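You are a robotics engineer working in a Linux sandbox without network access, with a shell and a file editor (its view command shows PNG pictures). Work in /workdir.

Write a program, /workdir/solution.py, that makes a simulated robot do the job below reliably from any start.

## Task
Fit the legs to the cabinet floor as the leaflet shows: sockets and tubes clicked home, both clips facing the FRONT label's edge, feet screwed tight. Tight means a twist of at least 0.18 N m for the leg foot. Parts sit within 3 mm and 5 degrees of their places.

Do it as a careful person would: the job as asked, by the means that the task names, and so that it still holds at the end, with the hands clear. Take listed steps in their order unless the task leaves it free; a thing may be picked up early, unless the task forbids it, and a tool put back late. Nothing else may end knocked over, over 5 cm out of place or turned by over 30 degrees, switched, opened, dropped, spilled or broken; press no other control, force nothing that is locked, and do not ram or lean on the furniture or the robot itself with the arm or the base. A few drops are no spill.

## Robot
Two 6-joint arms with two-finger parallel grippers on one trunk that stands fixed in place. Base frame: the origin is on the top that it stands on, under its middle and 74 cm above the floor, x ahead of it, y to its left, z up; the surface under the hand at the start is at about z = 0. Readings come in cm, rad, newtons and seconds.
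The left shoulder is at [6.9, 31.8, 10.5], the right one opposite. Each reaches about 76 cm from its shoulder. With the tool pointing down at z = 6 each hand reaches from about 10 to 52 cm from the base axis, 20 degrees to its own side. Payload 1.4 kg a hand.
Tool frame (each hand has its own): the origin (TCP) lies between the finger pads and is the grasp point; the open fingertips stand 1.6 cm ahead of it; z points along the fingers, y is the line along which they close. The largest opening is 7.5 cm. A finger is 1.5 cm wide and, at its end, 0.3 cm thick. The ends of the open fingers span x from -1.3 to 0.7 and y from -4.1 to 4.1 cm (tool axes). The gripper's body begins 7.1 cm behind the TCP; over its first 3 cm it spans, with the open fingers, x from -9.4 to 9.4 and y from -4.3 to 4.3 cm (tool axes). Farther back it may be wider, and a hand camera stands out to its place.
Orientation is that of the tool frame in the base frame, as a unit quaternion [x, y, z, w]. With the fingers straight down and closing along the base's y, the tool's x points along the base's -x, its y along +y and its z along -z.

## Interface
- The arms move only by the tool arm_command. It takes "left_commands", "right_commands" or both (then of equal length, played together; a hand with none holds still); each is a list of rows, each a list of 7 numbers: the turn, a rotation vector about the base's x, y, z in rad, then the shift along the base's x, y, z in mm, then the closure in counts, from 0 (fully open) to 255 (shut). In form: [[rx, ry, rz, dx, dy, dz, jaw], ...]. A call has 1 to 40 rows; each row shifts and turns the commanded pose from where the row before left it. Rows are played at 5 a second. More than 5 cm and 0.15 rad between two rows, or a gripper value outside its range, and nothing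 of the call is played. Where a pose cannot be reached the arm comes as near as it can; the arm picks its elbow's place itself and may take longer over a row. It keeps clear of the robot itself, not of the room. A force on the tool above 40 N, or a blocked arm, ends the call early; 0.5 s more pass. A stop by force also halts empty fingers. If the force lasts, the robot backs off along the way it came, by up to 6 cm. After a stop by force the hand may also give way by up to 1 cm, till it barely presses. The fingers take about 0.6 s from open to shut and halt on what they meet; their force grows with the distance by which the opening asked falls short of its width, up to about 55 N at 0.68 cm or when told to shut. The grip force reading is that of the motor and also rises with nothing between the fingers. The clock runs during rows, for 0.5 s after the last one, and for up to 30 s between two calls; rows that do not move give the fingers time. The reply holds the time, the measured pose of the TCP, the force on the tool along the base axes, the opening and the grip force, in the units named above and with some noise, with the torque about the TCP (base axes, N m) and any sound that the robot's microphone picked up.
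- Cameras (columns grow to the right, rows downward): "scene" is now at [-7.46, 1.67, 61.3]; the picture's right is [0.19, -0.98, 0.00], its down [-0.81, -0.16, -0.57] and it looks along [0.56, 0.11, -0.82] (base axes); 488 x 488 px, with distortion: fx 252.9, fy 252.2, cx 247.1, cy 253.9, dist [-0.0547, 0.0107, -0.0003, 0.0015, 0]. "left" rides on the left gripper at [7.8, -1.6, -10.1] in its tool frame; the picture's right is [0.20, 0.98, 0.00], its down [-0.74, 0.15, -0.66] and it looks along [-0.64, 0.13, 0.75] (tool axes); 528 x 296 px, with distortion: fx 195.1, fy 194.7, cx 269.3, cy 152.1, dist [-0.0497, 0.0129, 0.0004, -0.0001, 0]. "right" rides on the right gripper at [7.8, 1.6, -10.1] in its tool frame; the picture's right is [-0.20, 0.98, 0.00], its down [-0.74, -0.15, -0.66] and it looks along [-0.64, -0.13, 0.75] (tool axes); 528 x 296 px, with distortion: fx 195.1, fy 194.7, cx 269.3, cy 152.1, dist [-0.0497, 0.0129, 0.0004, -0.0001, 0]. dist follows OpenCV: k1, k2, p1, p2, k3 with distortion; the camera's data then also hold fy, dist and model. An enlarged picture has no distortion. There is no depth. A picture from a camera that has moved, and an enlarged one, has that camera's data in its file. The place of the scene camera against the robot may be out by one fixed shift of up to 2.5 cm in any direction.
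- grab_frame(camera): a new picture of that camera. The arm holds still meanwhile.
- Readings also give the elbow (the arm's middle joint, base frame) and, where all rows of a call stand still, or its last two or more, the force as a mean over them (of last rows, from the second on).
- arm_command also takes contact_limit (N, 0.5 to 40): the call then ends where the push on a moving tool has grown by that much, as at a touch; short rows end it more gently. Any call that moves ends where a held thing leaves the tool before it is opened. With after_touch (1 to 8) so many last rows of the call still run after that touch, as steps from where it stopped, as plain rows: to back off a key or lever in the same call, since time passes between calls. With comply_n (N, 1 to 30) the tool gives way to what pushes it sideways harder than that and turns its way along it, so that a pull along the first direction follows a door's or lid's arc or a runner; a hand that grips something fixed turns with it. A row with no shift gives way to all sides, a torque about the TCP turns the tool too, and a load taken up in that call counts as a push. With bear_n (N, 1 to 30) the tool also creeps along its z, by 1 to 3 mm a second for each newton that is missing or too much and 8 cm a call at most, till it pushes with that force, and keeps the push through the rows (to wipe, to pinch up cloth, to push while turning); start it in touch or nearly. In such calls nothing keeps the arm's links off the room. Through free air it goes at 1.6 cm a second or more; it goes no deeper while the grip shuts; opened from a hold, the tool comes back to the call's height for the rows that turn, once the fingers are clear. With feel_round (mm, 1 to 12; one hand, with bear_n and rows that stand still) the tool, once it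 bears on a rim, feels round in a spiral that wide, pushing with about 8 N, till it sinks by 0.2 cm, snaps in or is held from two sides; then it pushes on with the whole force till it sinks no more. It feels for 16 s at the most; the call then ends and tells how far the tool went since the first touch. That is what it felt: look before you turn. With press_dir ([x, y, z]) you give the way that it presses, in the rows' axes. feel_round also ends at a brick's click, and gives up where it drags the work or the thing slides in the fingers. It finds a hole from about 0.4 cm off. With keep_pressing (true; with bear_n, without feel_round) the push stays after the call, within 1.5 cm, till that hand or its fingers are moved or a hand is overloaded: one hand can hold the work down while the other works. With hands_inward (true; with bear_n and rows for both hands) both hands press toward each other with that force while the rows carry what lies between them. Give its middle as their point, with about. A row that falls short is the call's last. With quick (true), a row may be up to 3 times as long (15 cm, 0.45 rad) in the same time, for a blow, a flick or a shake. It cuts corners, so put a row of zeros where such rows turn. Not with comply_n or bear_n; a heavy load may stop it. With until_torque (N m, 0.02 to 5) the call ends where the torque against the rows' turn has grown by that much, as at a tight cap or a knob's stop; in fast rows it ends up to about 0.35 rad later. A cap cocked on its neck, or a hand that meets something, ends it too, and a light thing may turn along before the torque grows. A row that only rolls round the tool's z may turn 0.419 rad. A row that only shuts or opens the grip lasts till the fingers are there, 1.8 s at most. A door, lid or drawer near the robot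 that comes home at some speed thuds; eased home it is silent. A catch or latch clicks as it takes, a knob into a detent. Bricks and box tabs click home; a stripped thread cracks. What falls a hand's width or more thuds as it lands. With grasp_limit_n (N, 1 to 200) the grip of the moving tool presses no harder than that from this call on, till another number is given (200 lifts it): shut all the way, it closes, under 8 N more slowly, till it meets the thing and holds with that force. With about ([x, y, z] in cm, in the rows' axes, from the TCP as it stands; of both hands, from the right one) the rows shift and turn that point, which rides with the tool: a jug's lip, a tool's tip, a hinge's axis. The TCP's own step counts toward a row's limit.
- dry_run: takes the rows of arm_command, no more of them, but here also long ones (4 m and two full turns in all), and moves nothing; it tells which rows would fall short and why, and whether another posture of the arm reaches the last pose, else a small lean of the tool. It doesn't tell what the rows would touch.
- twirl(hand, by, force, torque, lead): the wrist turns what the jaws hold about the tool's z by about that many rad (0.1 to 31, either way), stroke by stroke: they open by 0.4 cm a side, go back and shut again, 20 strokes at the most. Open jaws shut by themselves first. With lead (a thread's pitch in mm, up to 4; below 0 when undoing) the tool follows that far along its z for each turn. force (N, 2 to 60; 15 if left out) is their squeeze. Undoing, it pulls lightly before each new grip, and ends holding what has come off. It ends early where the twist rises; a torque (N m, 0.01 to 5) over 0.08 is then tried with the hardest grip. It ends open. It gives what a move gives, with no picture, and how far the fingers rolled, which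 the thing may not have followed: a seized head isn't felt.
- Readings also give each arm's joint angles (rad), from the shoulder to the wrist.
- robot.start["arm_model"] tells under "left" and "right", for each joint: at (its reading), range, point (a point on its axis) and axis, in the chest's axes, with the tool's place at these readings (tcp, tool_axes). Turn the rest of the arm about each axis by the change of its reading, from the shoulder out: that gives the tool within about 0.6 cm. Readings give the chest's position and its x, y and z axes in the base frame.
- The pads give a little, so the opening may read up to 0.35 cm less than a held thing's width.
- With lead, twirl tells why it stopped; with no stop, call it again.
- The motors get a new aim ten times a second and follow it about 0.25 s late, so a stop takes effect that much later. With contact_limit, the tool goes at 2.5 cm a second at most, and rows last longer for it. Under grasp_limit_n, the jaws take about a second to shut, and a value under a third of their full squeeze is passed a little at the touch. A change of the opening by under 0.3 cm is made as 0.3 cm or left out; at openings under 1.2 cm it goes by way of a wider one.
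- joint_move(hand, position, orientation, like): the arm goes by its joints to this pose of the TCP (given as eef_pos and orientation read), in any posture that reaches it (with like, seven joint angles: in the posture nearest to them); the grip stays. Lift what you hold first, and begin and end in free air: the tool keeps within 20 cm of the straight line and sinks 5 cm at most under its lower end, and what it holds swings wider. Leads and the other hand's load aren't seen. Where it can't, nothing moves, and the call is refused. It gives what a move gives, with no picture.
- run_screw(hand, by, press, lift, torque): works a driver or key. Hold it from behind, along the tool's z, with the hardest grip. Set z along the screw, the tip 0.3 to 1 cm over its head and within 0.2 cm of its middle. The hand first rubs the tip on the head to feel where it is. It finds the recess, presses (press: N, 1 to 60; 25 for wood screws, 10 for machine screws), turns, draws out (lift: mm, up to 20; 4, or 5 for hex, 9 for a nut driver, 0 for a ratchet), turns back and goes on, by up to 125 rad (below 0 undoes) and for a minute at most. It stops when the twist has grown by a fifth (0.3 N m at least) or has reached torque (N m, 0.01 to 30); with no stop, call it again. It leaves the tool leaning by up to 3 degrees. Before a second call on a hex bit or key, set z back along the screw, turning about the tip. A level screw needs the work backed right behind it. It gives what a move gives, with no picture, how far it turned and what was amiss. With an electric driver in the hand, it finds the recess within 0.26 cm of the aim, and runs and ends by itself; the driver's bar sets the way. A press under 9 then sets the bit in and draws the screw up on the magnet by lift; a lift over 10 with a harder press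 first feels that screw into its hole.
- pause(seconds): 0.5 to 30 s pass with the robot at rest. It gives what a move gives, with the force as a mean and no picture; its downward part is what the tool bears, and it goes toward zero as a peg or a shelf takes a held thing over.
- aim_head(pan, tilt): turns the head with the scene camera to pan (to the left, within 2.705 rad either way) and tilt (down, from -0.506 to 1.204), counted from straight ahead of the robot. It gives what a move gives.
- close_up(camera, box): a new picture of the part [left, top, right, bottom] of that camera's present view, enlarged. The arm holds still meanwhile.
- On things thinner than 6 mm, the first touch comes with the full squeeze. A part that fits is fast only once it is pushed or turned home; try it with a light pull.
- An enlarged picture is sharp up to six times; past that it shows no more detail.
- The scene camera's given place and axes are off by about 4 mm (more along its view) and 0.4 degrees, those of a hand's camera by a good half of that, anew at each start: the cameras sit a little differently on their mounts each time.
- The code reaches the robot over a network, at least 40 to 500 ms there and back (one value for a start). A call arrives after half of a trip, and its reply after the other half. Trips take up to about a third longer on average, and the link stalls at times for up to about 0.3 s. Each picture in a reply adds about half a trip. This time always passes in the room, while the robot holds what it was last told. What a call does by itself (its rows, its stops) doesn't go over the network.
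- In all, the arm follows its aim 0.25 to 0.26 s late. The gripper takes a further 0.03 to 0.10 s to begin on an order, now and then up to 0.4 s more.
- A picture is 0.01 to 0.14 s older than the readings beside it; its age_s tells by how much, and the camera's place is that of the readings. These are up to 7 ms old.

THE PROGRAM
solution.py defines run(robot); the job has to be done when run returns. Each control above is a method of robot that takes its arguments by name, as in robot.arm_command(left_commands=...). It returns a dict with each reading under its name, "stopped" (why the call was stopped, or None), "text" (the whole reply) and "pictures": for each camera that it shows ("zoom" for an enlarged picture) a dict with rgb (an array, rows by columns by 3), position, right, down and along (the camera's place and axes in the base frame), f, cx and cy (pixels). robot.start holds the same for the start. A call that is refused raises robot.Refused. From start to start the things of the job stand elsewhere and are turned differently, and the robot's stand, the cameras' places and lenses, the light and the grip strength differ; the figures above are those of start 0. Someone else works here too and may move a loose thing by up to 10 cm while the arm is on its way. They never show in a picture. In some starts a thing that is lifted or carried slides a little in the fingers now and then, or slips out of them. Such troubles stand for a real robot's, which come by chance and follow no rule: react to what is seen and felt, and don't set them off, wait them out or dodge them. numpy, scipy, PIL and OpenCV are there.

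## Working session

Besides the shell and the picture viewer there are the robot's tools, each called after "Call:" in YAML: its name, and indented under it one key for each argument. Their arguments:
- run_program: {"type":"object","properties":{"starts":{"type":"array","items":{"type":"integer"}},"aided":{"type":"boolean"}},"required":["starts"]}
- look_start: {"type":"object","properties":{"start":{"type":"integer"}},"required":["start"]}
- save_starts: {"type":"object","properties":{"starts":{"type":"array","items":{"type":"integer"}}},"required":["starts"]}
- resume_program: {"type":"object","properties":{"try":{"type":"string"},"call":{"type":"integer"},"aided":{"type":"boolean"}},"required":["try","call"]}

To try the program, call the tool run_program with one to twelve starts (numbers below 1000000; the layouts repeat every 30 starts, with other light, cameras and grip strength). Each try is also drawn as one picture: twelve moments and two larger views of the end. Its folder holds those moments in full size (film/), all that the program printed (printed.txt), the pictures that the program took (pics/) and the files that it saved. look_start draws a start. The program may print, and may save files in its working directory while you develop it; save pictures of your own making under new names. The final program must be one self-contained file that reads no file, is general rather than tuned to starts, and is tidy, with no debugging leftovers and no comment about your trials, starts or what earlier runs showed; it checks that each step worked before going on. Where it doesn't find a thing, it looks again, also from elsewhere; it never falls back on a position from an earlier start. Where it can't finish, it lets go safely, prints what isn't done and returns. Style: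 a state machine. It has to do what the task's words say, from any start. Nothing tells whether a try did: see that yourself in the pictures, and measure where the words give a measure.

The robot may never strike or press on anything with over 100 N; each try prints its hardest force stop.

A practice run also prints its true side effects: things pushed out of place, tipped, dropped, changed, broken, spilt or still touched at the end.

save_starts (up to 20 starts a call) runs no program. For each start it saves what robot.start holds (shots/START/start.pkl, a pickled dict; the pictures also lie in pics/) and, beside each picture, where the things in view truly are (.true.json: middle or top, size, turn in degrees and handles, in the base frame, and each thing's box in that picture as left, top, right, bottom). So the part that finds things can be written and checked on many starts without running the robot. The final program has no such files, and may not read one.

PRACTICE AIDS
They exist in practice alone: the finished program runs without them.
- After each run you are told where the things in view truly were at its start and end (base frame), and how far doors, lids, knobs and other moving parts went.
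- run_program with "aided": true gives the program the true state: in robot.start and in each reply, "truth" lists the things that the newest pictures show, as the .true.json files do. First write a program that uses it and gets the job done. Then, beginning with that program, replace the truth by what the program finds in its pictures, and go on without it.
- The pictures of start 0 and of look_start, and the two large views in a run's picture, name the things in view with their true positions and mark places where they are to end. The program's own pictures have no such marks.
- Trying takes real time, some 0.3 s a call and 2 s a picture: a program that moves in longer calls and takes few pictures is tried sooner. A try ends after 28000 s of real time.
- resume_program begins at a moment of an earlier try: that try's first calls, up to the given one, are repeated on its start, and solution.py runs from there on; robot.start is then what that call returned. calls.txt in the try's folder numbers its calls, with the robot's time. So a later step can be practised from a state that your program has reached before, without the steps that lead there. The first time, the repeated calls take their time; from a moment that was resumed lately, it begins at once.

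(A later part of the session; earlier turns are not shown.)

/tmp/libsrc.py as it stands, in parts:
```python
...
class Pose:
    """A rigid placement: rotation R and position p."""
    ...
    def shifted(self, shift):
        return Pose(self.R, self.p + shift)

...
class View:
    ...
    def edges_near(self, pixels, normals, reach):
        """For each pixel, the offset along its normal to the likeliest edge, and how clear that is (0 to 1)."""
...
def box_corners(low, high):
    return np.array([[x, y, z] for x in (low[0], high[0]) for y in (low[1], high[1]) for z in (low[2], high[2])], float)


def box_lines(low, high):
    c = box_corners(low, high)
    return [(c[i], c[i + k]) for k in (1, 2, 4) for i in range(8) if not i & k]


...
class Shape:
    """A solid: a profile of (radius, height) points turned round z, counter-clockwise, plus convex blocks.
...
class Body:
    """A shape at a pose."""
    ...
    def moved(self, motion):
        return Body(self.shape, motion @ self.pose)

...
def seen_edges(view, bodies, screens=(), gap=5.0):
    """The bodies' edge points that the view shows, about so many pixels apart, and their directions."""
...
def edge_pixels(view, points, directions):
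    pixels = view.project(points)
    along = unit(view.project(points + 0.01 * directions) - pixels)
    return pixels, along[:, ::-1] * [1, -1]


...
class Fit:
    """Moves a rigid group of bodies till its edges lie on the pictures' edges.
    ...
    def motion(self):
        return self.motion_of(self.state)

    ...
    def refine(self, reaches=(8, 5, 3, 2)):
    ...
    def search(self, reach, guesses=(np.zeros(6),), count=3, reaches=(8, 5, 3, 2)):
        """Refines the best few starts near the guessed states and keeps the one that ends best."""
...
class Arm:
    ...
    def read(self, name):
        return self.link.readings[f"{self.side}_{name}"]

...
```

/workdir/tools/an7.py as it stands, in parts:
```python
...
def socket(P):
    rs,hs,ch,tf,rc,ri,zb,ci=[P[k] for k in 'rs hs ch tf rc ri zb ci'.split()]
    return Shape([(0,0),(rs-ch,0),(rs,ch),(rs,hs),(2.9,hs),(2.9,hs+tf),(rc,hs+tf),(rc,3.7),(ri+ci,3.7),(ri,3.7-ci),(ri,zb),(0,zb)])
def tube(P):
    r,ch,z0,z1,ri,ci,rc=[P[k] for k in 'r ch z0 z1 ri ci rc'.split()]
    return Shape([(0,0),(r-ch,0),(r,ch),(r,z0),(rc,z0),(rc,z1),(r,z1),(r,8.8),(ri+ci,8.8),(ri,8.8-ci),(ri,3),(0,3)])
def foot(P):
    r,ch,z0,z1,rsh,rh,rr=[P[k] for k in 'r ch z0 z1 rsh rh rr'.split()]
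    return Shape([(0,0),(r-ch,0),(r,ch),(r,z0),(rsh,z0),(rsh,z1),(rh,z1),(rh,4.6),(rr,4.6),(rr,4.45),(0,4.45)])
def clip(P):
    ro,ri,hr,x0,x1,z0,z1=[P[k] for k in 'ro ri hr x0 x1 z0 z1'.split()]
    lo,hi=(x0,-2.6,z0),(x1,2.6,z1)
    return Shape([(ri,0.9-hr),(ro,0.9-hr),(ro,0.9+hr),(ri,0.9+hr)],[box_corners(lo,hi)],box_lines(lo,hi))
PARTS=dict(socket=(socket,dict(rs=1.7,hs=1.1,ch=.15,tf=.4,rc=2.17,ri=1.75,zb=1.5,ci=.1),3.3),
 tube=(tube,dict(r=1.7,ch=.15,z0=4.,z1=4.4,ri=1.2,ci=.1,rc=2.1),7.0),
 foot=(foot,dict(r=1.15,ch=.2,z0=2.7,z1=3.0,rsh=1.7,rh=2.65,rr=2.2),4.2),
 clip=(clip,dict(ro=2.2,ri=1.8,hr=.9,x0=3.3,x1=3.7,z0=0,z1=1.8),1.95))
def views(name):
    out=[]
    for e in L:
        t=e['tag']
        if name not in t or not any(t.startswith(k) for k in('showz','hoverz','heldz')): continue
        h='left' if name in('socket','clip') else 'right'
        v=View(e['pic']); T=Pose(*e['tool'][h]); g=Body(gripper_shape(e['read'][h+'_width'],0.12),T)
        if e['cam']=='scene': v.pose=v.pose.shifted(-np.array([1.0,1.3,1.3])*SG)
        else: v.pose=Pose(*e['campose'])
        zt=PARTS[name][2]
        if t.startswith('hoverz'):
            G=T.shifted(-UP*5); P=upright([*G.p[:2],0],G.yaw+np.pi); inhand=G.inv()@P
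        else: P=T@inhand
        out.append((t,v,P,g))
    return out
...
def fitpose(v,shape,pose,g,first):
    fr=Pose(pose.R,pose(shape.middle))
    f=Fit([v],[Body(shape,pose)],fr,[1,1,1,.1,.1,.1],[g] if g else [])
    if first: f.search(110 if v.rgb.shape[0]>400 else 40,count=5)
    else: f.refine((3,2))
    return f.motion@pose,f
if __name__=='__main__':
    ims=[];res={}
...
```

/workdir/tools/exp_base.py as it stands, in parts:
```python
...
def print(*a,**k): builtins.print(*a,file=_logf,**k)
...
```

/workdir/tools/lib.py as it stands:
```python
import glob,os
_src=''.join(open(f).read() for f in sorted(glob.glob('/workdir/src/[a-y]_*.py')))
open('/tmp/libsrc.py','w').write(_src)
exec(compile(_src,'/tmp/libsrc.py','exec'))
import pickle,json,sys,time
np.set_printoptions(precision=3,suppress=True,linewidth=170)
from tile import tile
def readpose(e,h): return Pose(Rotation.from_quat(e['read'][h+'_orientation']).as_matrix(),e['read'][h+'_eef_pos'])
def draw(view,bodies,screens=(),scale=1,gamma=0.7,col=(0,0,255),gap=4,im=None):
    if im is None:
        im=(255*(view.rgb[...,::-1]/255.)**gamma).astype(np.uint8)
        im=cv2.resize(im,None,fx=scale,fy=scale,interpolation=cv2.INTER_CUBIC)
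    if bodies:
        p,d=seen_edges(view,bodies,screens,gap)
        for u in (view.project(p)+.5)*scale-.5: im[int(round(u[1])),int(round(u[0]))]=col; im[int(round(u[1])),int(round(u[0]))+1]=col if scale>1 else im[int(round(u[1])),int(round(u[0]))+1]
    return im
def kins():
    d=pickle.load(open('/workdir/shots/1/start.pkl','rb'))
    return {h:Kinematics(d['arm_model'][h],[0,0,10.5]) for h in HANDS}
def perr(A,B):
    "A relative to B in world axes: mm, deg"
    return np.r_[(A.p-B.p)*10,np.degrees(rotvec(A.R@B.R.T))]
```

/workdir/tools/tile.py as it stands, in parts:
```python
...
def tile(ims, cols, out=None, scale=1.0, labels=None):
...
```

View /workdir/view/a.png

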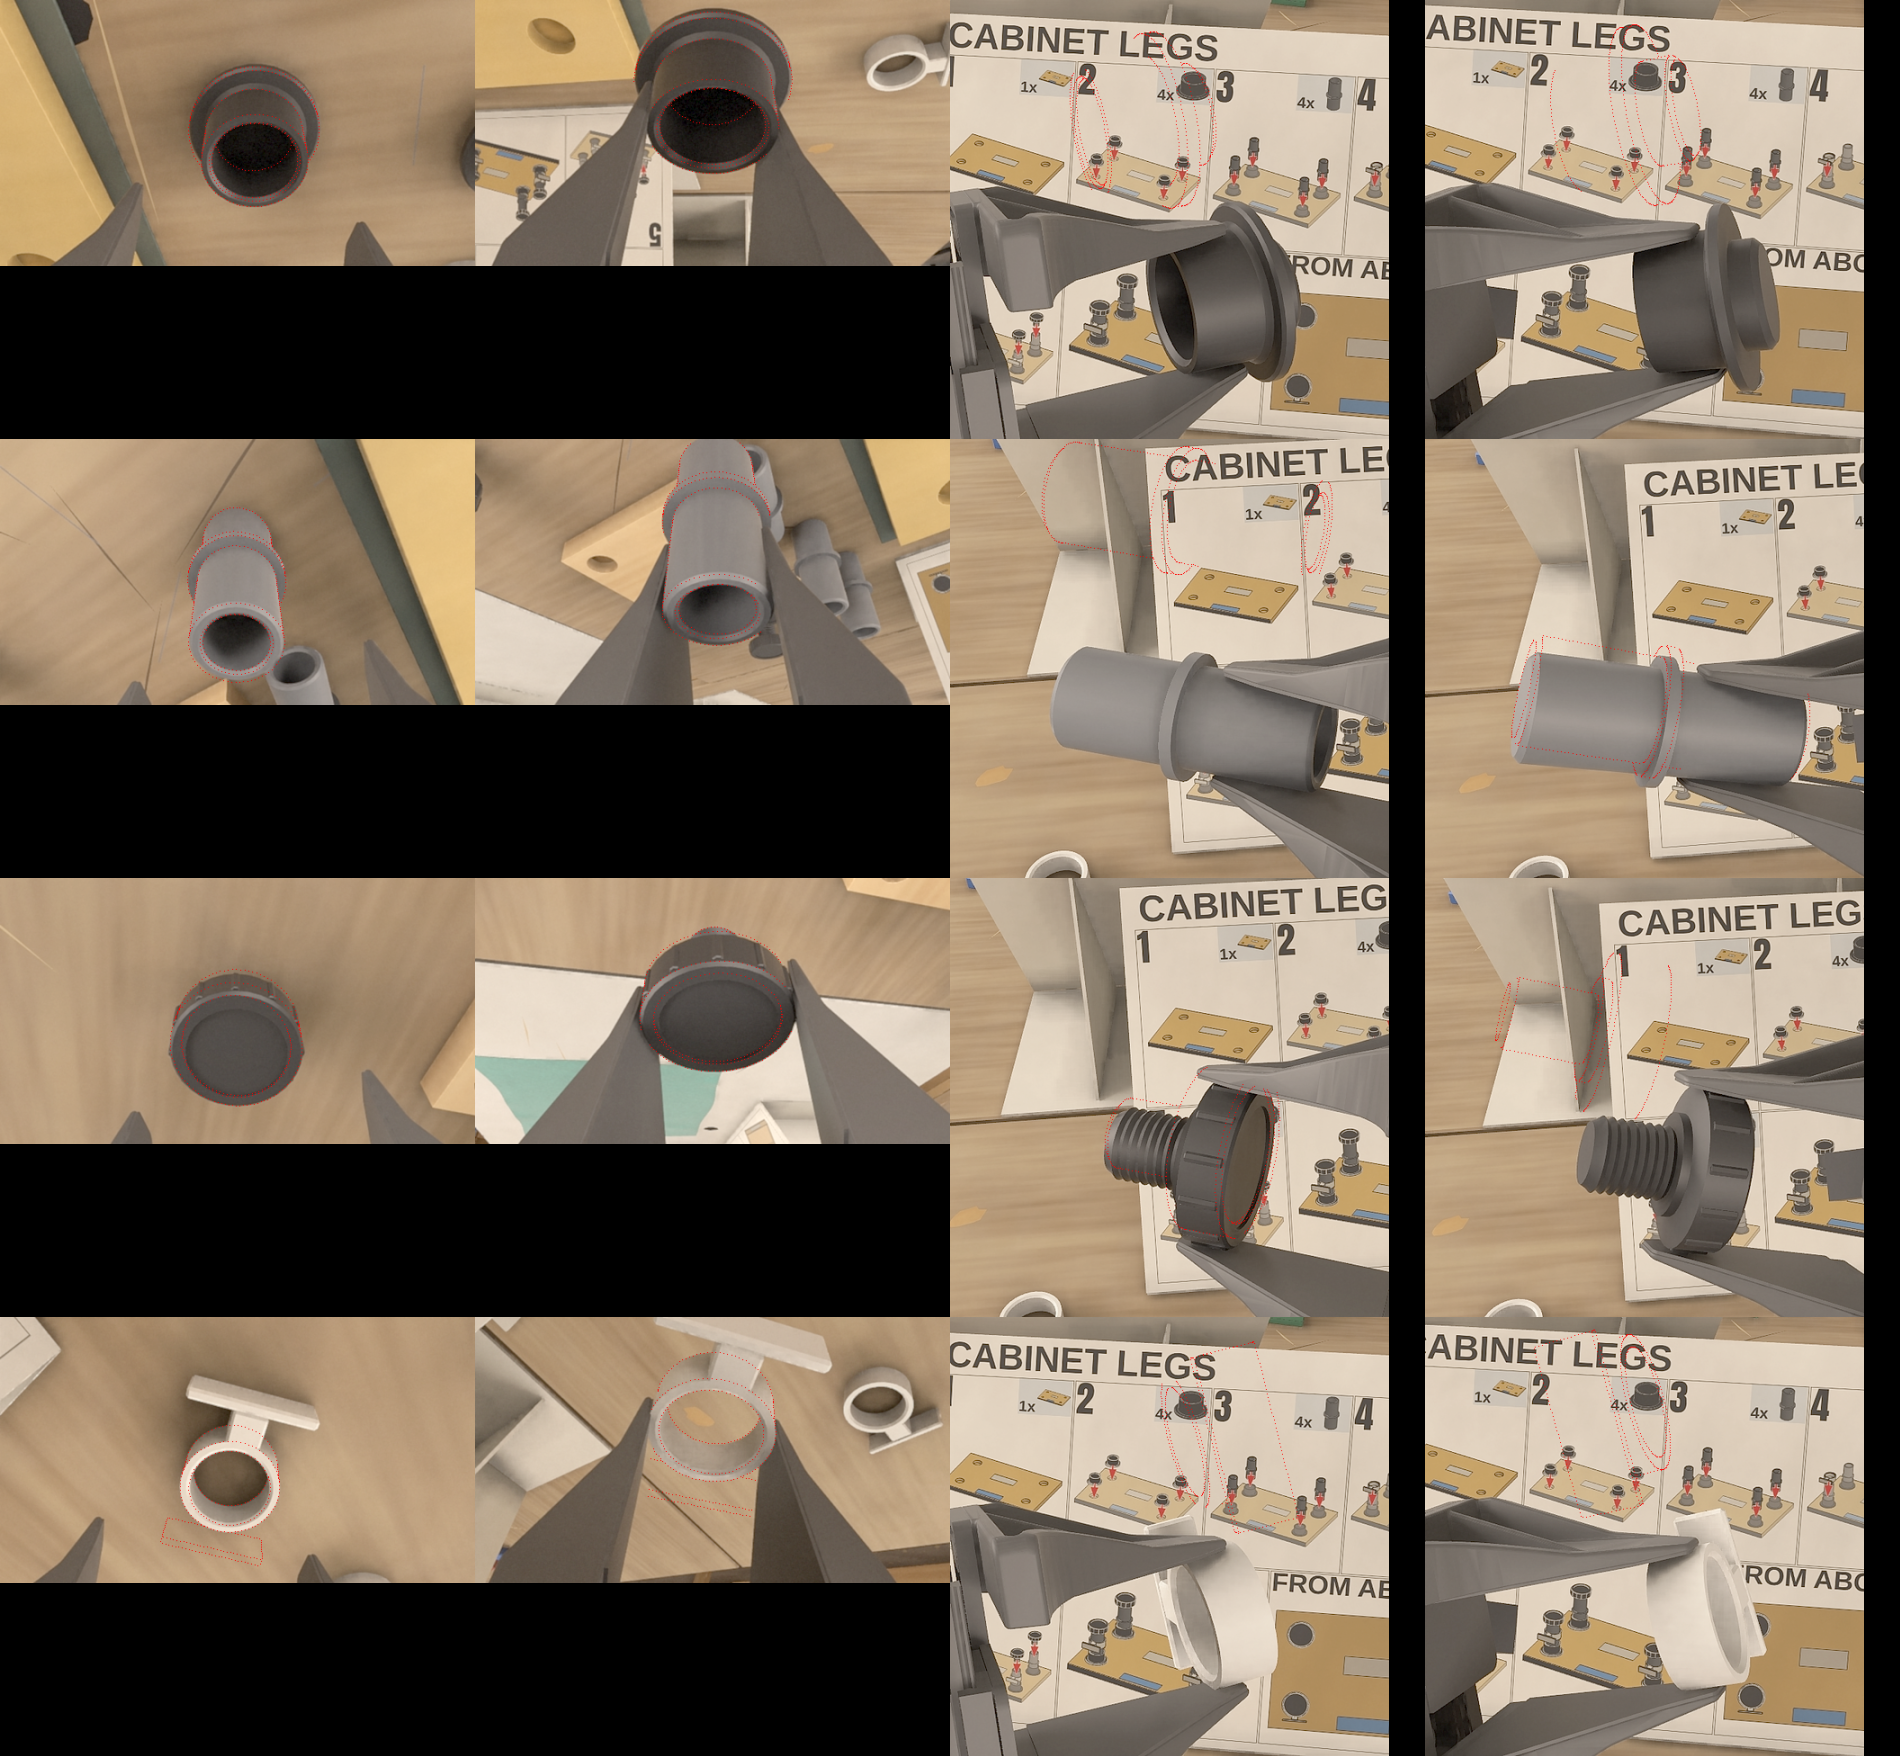

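```bash
cd /workdir/tools; python3 - <<'E'
s=open('an7.py').read()
s=s.replace("G.yaw+np.pi","G.yaw").replace("SG=1\n","SG=-1\n")
s=s.replace("def tube(P):\n    r,ch,z0,z1,ri,ci,rc=[P[k] for k in 'r ch z0 z1 ri ci rc'.split()]","def tube(P):\n    r,ch,z0,z1,ri,ci,rc,ct=[P[k] for k in 'r ch z0 z1 ri ci rc ct'.split()]").replace("(r,z1),(r,8.8),","(r,z1),(r,8.8-ct),(r-ct,8.8),").replace("ci=.1,rc=2.1)","ci=.1,rc=2.1,ct=.15)")
s=s.replace("rr=[P[k] for k in 'r ch z0 z1 rsh rh rr'","rr,ct=[P[k] for k in 'r ch z0 z1 rsh rh rr ct'").replace("(rh,4.6),(rr,4.6)","(rh,4.6-ct),(rh-ct,4.6),(rr,4.6)").replace("rr=2.2)","rr=2.2,ct=.1)").replace("z0=2.7,z1=3.0,rsh=1.7,rh=2.65","z0=2.7,z1=3.1,rsh=1.6,rh=2.6")
s=s.replace("x0=3.3,x1=3.7","x0=3.2,x1=3.7")
s=s[:s.index("if __name__")]+'''
def score(shape,res,reach):
    tot=0
    for t,v,p,g in res:
        pts,d=seen_edges(v,[Body(shape,p)],[g],4)
        px,n=edge_pixels(v,pts,d)
        off,cl=v.edges_near(px,n,reach)
        tot+=np.mean(cl*np.exp(-0.5*(off/(reach/3))**2))
    return tot/len(res)
if __name__=='__main__':
    ims=[]
    for name,(mk,P,_) in PARTS.items():
        res=[]
        for t,v,pose,g in views(name):
            sc=t.startswith('showz')
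            p2,f=fitpose(v,mk(P),pose,None if sc else g,True)
            if sc: g=g.moved(Pose(None,f.motion(pose.p)-pose.p)); p2,f=fitpose(v,mk(P),p2,g,False)
            print(t,round(f.match,2),f.count,perr(p2,pose))
            res.append([t,v,p2,g])
        for it,(st,reach) in enumerate([(.06,6),(.04,4),(.03,4),(.02,3),(.015,3),(.01,3)]):
            for k in P:
                c=[P[k]+st*j for j in(-2,-1,0,1,2)]
                c=[x for x in c if x>0.01 or k=='z0']
                P[k]=round(c[int(np.argmax([score(mk({**P,k:x}),res,reach) for x in c]))],3)
            for r in res:
                f=Fit([r[1]],[Body(mk(P),r[2])],Pose(r[2].R,r[2](mk(P).middle)),[1,1,1,.1,.1,.1],[r[3]]).refine((reach+2,reach,2)); r[2]=f.motion@r[2]
            print(name,P,round(score(mk(P),res,3),3))
        for t,v,p2,g in res: ims.append(draw(v,[Body(mk(P),p2)],[g],gamma=.6))
    tile(ims,4,'../view/a.png',0.9)
'''
open('an7.py','w').write(s)
E
python3 an7.py
```

```text
hoverzsocket 0.6 367 [-0.033  0.82  -4.344 -0.459  0.295 -0.169]
heldzsocket 0.6 386 [-3.008  0.442 -4.487  0.56   0.888  0.011]
showzsocket 0.5 397 [-3.809 -4.505 -6.809  0.693  0.257  0.509]
showzsocket 0.54 316 [-7.041 -8.49  -4.709  1.01  -0.156 -0.   ]
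socket {'rs': 1.7, 'hs': 1.1, 'ch': 0.15, 'tf': 0.4, 'rc': 2.17, 'ri': 1.75, 'zb': 1.38, 'ci': 0.16} 0.627
socket {'rs': 1.7, 'hs': 1.1, 'ch': 0.15, 'tf': 0.4, 'rc': 2.17, 'ri': 1.75, 'zb': 1.34, 'ci': 0.16} 0.629
socket {'rs': 1.7, 'hs': 1.1, 'ch': 0.15, 'tf': 0.4, 'rc': 2.17, 'ri': 1.75, 'zb': 1.31, 'ci': 0.16} 0.628
socket {'rs': 1.7, 'hs': 1.1, 'ch': 0.15, 'tf': 0.4, 'rc': 2.17, 'ri': 1.75, 'zb': 1.31, 'ci': 0.18} 0.64
socket {'rs': 1.7, 'hs': 1.1, 'ch': 0.165, 'tf': 0.385, 'rc': 2.17, 'ri': 1.75, 'zb': 1.31, 'ci': 0.18} 0.643
socket {'rs': 1.71, 'hs': 1.1, 'ch': 0.165, 'tf': 0.385, 'rc': 2.17, 'ri': 1.75, 'zb': 1.29, 'ci': 0.18} 0.644
hoverztube 0.73 374 [-1.997 -4.276  1.168 -0.871  0.342  0.023]
heldztube 0.68 336 [-0.797  1.539  0.077 -0.421  0.407 -0.112]
showztube 0.79 386 [-0.589  3.077 -6.463 -0.704  0.247 -0.283]
showztube 0.79 356 [-4.761  4.839 -4.557 -1.006  0.229  0.591]
tube {'r': 1.7, 'ch': 0.21, 'z0': 4.0, 'z1': 4.4, 'ri': 1.2, 'ci': 0.16, 'rc': 2.1, 'ct': 0.15} 0.793
tube {'r': 1.7, 'ch': 0.21, 'z0': 4.0, 'z1': 4.4, 'ri': 1.2, 'ci': 0.16, 'rc': 2.1, 'ct': 0.15} 0.791
tube {'r': 1.7, 'ch': 0.21, 'z0': 4.0, 'z1': 4.4, 'ri': 1.2, 'ci': 0.16, 'rc': 2.1, 'ct': 0.15} 0.792
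tube {'r': 1.7, 'ch': 0.21, 'z0': 4.0, 'z1': 4.4, 'ri': 1.2, 'ci': 0.16, 'rc': 2.1, 'ct': 0.15} 0.792
tube {'r': 1.7, 'ch': 0.21, 'z0': 4.0, 'z1': 4.4, 'ri': 1.215, 'ci': 0.145, 'rc': 2.1, 'ct': 0.15} 0.802
tube {'r': 1.7, 'ch': 0.2, 'z0': 4.0, 'z1': 4.4, 'ri': 1.215, 'ci': 0.145, 'rc': 2.09, 'ct': 0.14} 0.811
hoverzleg foot 0.57 331 [-3.512 -3.728  1.467 -0.675  0.946 -0.03 ]
heldzleg foot 0.6 348 [ 0.37  -1.943  2.941 -1.671  1.591 -0.391]
showzleg foot 0.6 416 [-3.653  1.896 -2.887  1.708 -0.642  0.642]
showzleg foot 0.59 391 [-6.894  0.66  -3.14   1.19  -0.233  0.941]
foot {'r': 1.15, 'ch': 0.32, 'z0': 2.58, 'z1': 3.1, 'rsh': 1.66, 'rh': 2.6, 'rr': 2.08, 'ct': 0.1} 0.655
foot {'r': 1.19, 'ch': 0.32, 'z0': 2.58, 'z1': 3.1, 'rsh': 1.66, 'rh': 2.6, 'rr': 2.0, 'ct': 0.1} 0.75
foot {'r': 1.19, 'ch': 0.32, 'z0': 2.58, 'z1': 3.1, 'rsh': 1.66, 'rh': 2.6, 'rr': 2.0, 'ct': 0.1} 0.75
foot {'r': 1.19, 'ch': 0.32, 'z0': 2.58, 'z1': 3.1, 'rsh': 1.66, 'rh': 2.6, 'rr': 2.0, 'ct': 0.1} 0.751
foot {'r': 1.19, 'ch': 0.32, 'z0': 2.58, 'z1': 3.085, 'rsh': 1.66, 'rh': 2.6, 'rr': 2.0, 'ct': 0.1} 0.751
foot {'r': 1.19, 'ch': 0.32, 'z0': 2.58, 'z1': 3.085, 'rsh': 1.65, 'rh': 2.6, 'rr': 2.0, 'ct': 0.1} 0.751
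hoverzclip 0.71 301 [-5.178  1.301 -3.993  1.499 -0.817 -0.56 ]
heldzclip 0.57 322 [-0.308 -2.561 -1.602  2.554 -1.766 -2.568]
showzclip 0.64 248 [-7.811 -3.175 -5.087 -0.055 -0.237 -1.146]
showzclip 0.48 307 [-4.33  -5.141 -9.924  0.075  2.982 -2.67 ]
clip {'ro': 2.2, 'ri': 1.92, 'hr': 0.9, 'x0': 3.32, 'x1': 3.7, 'z0': 0.0, 'z1': 1.8} 0.704
clip {'ro': 2.2, 'ri': 1.92, 'hr': 0.9, 'x0': 3.32, 'x1': 3.7, 'z0': 0.0, 'z1': 1.72} 0.718
clip {'ro': 2.2, 'ri': 1.92, 'hr': 0.9, 'x0': 3.32, 'x1': 3.7, 'z0': 0.03, 'z1': 1.72} 0.725
clip {'ro': 2.2, 'ri': 1.92, 'hr': 0.9, 'x0': 3.32, 'x1': 3.72, 'z0': 0.05, 'z1': 1.72} 0.735
clip {'ro': 2.2, 'ri': 1.92, 'hr': 0.9, 'x0': 3.32, 'x1': 3.72, 'z0': 0.05, 'z1': 1.72} 0.735
clip {'ro': 2.2, 'ri': 1.92, 'hr': 0.9, 'x0': 3.32, 'x1': 3.72, 'z0': 0.05, 'z1': 1.72} 0.734
```

View /workdir/view/a.png

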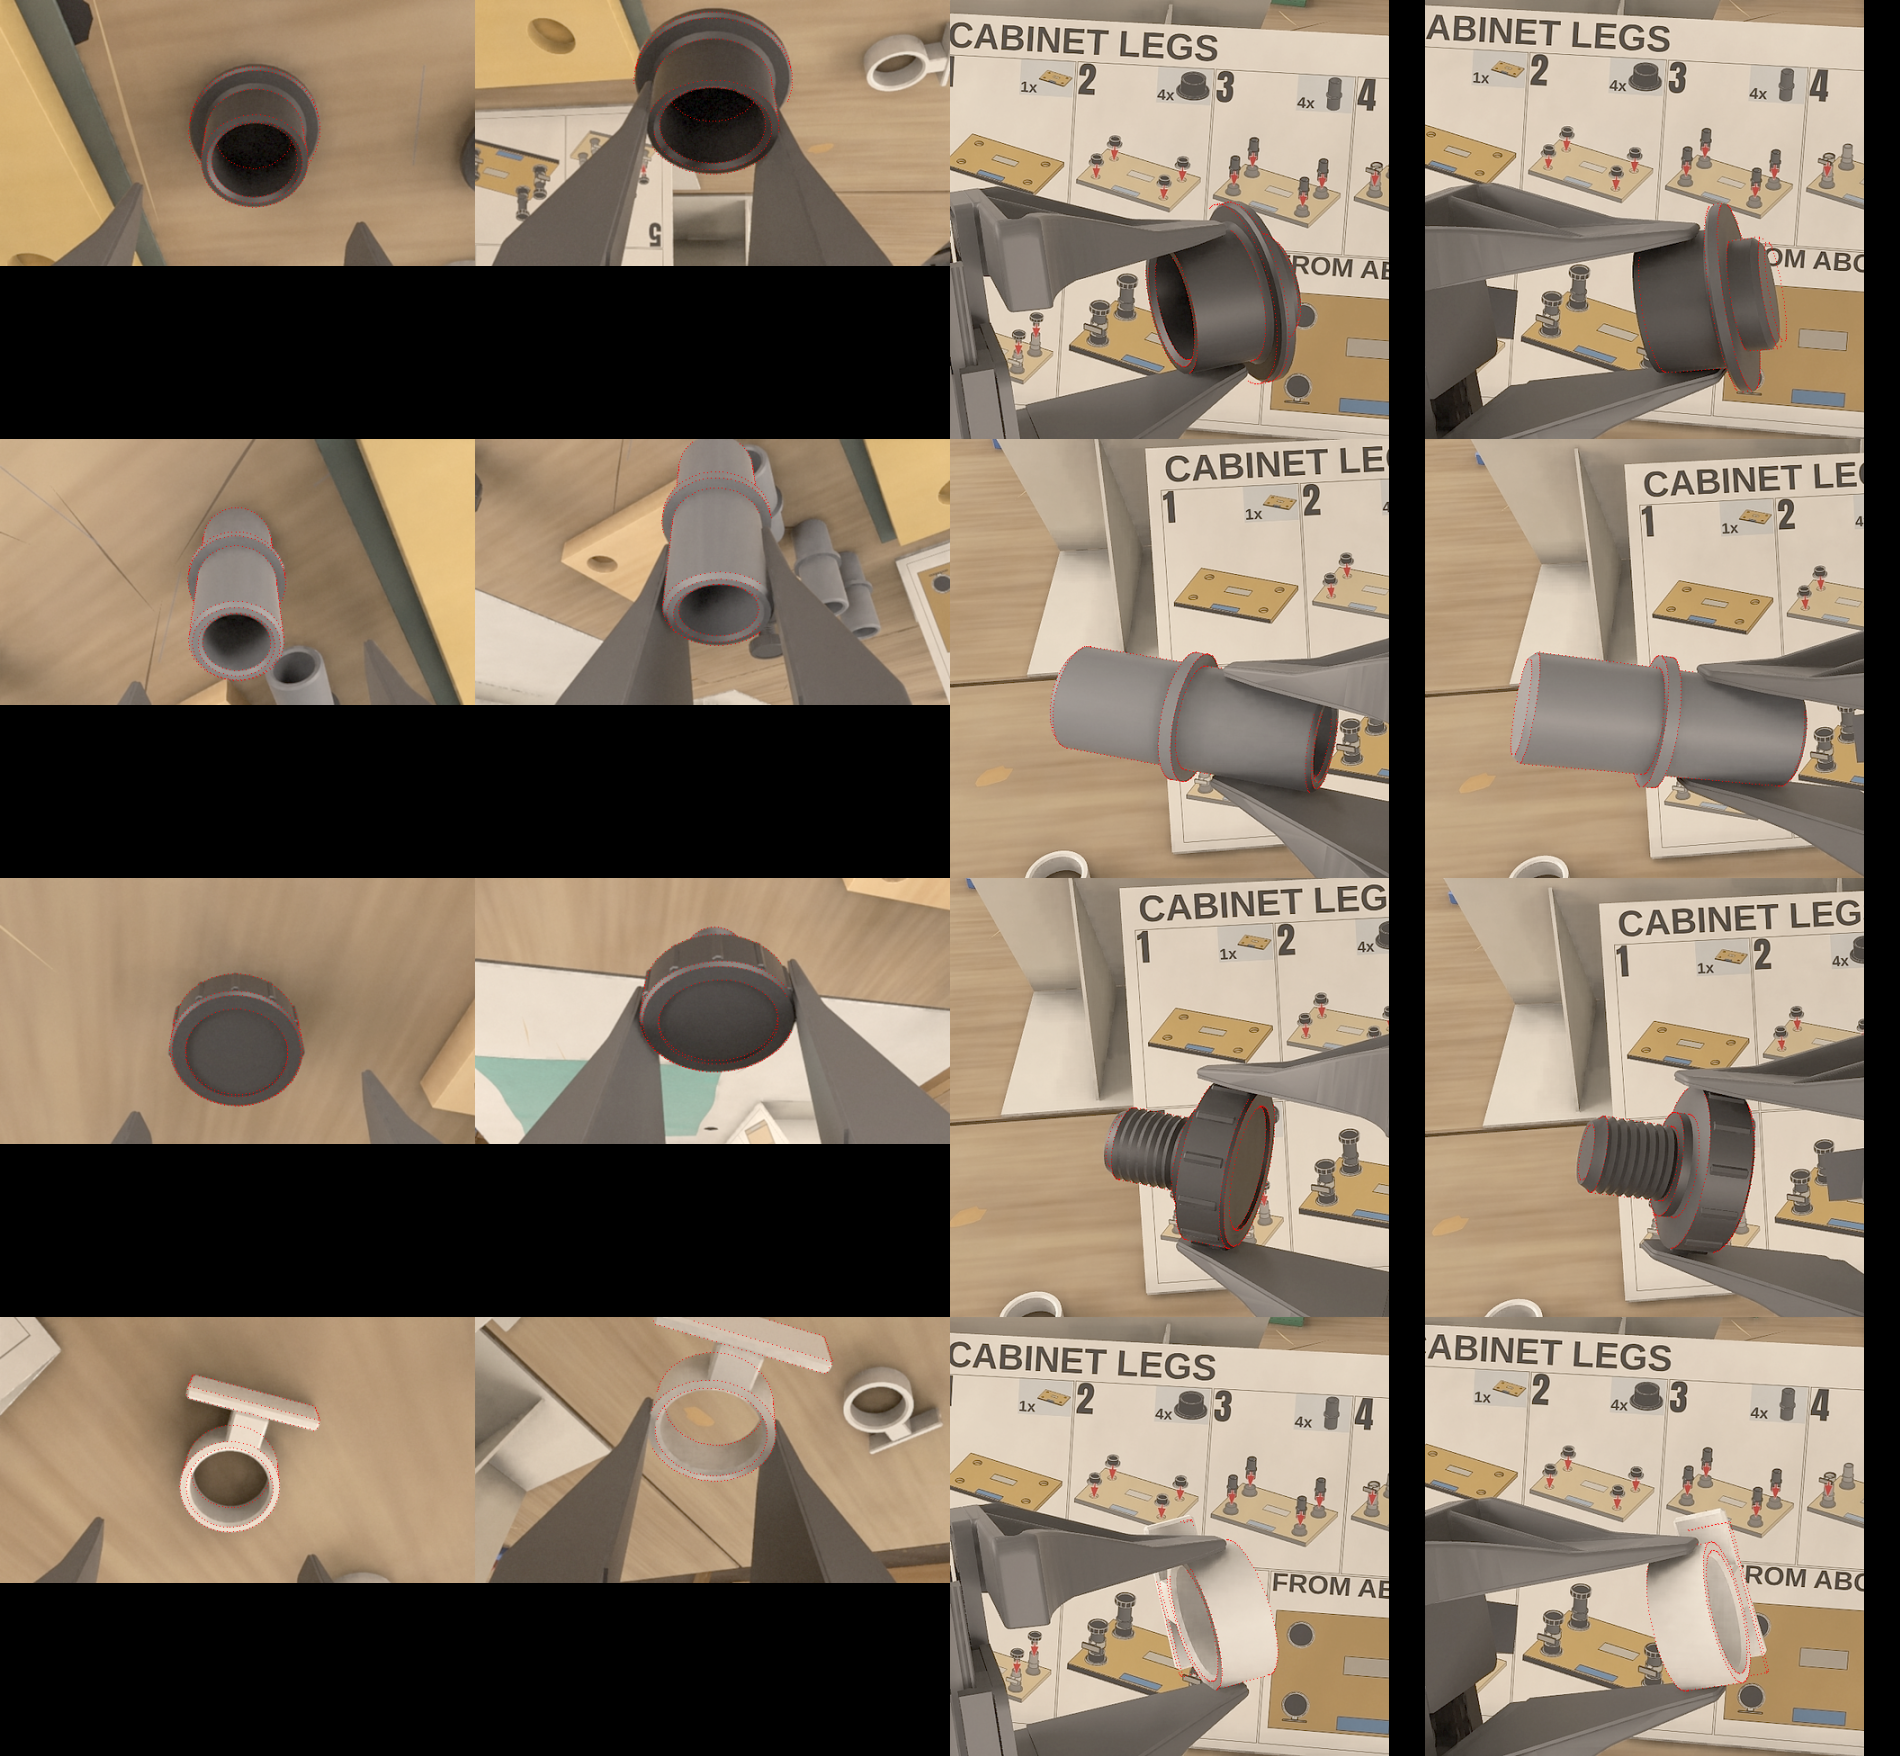

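```bash
cd /workdir/tools; python3 - <<'E'
s=open('an7.py').read()
s=s.replace("rs=1.7,hs=1.1,ch=.15,tf=.4,rc=2.17,ri=1.75,zb=1.5,ci=.1","rs=1.7,hs=1.0,ch=.2,tf=.4,rc=2.15,ri=1.75,zb=1.5,ci=.15")
s=s.replace("ro,ri,hr,x0,x1,z0,z1=[P[k] for k in 'ro ri hr x0 x1 z0 z1'","ro,ri,hr,x0,x1,z0,z1,ci,cb,nw,nh=[P[k] for k in 'ro ri hr x0 x1 z0 z1 ci cb nw nh'")
s=s.replace("return Shape([(ri,0.9-hr),(ro,0.9-hr),(ro,0.9+hr),(ri,0.9+hr)],[box_corners(lo,hi)],box_lines(lo,hi))","a,b=(2.1,-nw,.9-nh),(x0,nw,.9+nh)\n    return Shape([(ri+cb,0.9-hr),(ro,0.9-hr),(ro,0.9+hr),(ri+ci,0.9+hr),(ri,0.9+hr-ci),(ri,.9-hr+cb)],[box_corners(lo,hi),box_corners(a,b)],box_lines(lo,hi)+[l for l in box_lines(a,b) if l[0][0]!=l[1][0]])")
s=s.replace("ri=1.8,hr=.9,x0=3.2,x1=3.7,z0=0,z1=1.8","ri=1.76,hr=.9,x0=3.3,x1=3.7,z0=0,z1=1.8,ci=.15,cb=.15,nw=.7,nh=.6")
s=s.replace("        res=[]\n","        res=[]\n        if name in('tube','foot'): continue\n").replace("0.9)\n","1)\n")
s=s.replace("            print(name,P,","            if it in(0,5): print(name,P,")
open('an7.py','w').write(s)
E
python3 an7.py
```

```text
hoverzsocket 0.66 368 [ 0.591  0.377 -4.217 -1.005 -0.603 -0.001]
heldzsocket 0.64 387 [-2.358 -0.045 -4.51  -0.289  0.489 -0.085]
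showzsocket 0.6 401 [-7.524 -3.883 -2.8    0.495  0.191  0.507]
showzsocket 0.42 316 [-12.033  -5.262   0.192   1.687   0.496   1.764]
socket {'rs': 1.64, 'hs': 0.94, 'ch': 0.08, 'tf': 0.34, 'rc': 2.15, 'ri': 1.75, 'zb': 1.38, 'ci': 0.15} 0.624
socket {'rs': 1.53, 'hs': 0.94, 'ch': 0.03, 'tf': 0.3, 'rc': 2.15, 'ri': 1.75, 'zb': 1.185, 'ci': 0.18} 0.689
hoverzclip 0.85 369 [-5.238  1.18  -3.823  1.148 -0.598 -0.523]
heldzclip 0.69 403 [-0.547 -2.94  -1.312  1.999 -1.601 -2.852]
showzclip 0.8 288 [-7.131 -3.389 -5.909  0.219 -0.625 -1.071]
showzclip 0.71 370 [-8.95  -4.106 -4.962  0.499 -1.406 -1.319]
clip {'ro': 2.2, 'ri': 1.76, 'hr': 0.9, 'x0': 3.3, 'x1': 3.7, 'z0': 0.06, 'z1': 1.8, 'ci': 0.15, 'cb': 0.15, 'nw': 0.7, 'nh': 0.6} 0.761
clip {'ro': 2.185, 'ri': 1.75, 'hr': 0.9, 'x0': 3.3, 'x1': 3.7, 'z0': 0.02, 'z1': 1.8, 'ci': 0.15, 'cb': 0.15, 'nw': 0.71, 'nh': 0.615} 0.773
```

View /workdir/view/a.png

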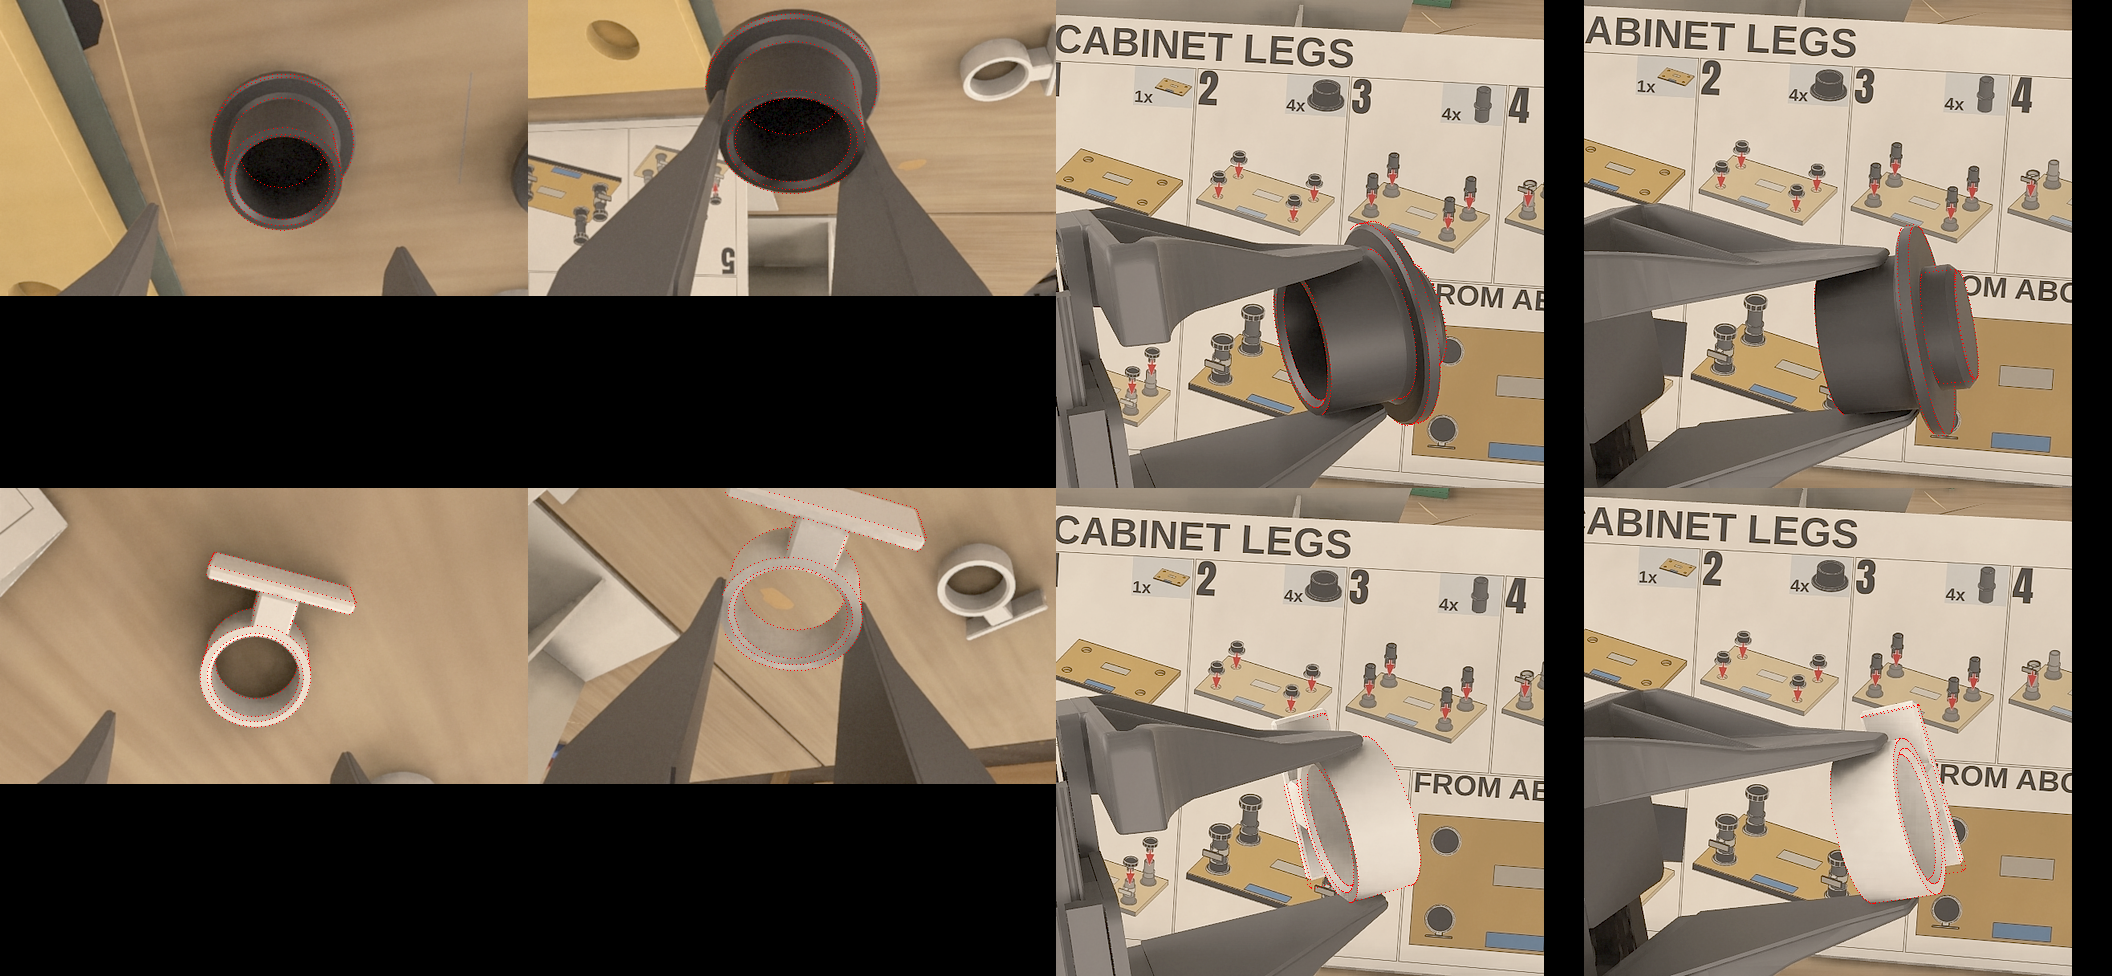

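```bash
cd /workdir/tools; cat > an8.py <<'E'
from an7 import *
import an7; an7.SG=-1
V=views('socket')
for hs in (0.9,1.0,1.1,1.2):
  for tf in (.3,.4):
   for rs in (1.6,1.7):
    P=dict(rs=rs,hs=hs,ch=.2,tf=tf,rc=2.15,ri=1.75,zb=hs+tf,ci=.18); out=[]
    for t,v,pose,g in V:
        sc=t.startswith('showz')
        if sc: d=np.array([-.6,-.4,-.4]); pose=pose.shifted(d); g=g.moved(Pose(None,d))
        f=Fit([v],[Body(socket(P),pose)],Pose(pose.R,pose([0,0,2])),[1,1,1,.1,.1,.1],[g]).search(20,count=4,reaches=(8,5,3,3,2,2)); out.append(f.match)
    print(hs,tf,rs,np.round(out,2),np.mean(out).round(3))
E
python3 an8.py
```

```text
0.9 0.3 1.6 [0.69 0.61 0.77 0.67] 0.687
0.9 0.3 1.7 [0.69 0.61 0.81 0.8 ] 0.728
0.9 0.4 1.6 [0.68 0.67 0.61 0.64] 0.647
0.9 0.4 1.7 [0.68 0.67 0.64 0.76] 0.687
1.0 0.3 1.6 [0.67 0.66 0.73 0.44] 0.625
1.0 0.3 1.7 [0.67 0.66 0.72 0.5 ] 0.636
1.0 0.4 1.6 [0.69 0.67 0.64 0.47] 0.62
1.0 0.4 1.7 [0.69 0.67 0.61 0.42] 0.599
1.1 0.3 1.6 [0.67 0.68 0.59 0.52] 0.618
1.1 0.3 1.7 [0.67 0.68 0.59 0.54] 0.621
1.1 0.4 1.6 [0.68 0.68 0.54 0.48] 0.594
1.1 0.4 1.7 [0.68 0.68 0.55 0.52] 0.606
1.2 0.3 1.6 [0.68 0.69 0.61 0.48] 0.615
1.2 0.3 1.7 [0.68 0.69 0.7  0.55] 0.656
1.2 0.4 1.6 [0.67 0.64 0.61 0.46] 0.594
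1.2 0.4 1.7 [0.67 0.64 0.66 0.55] 0.629
```

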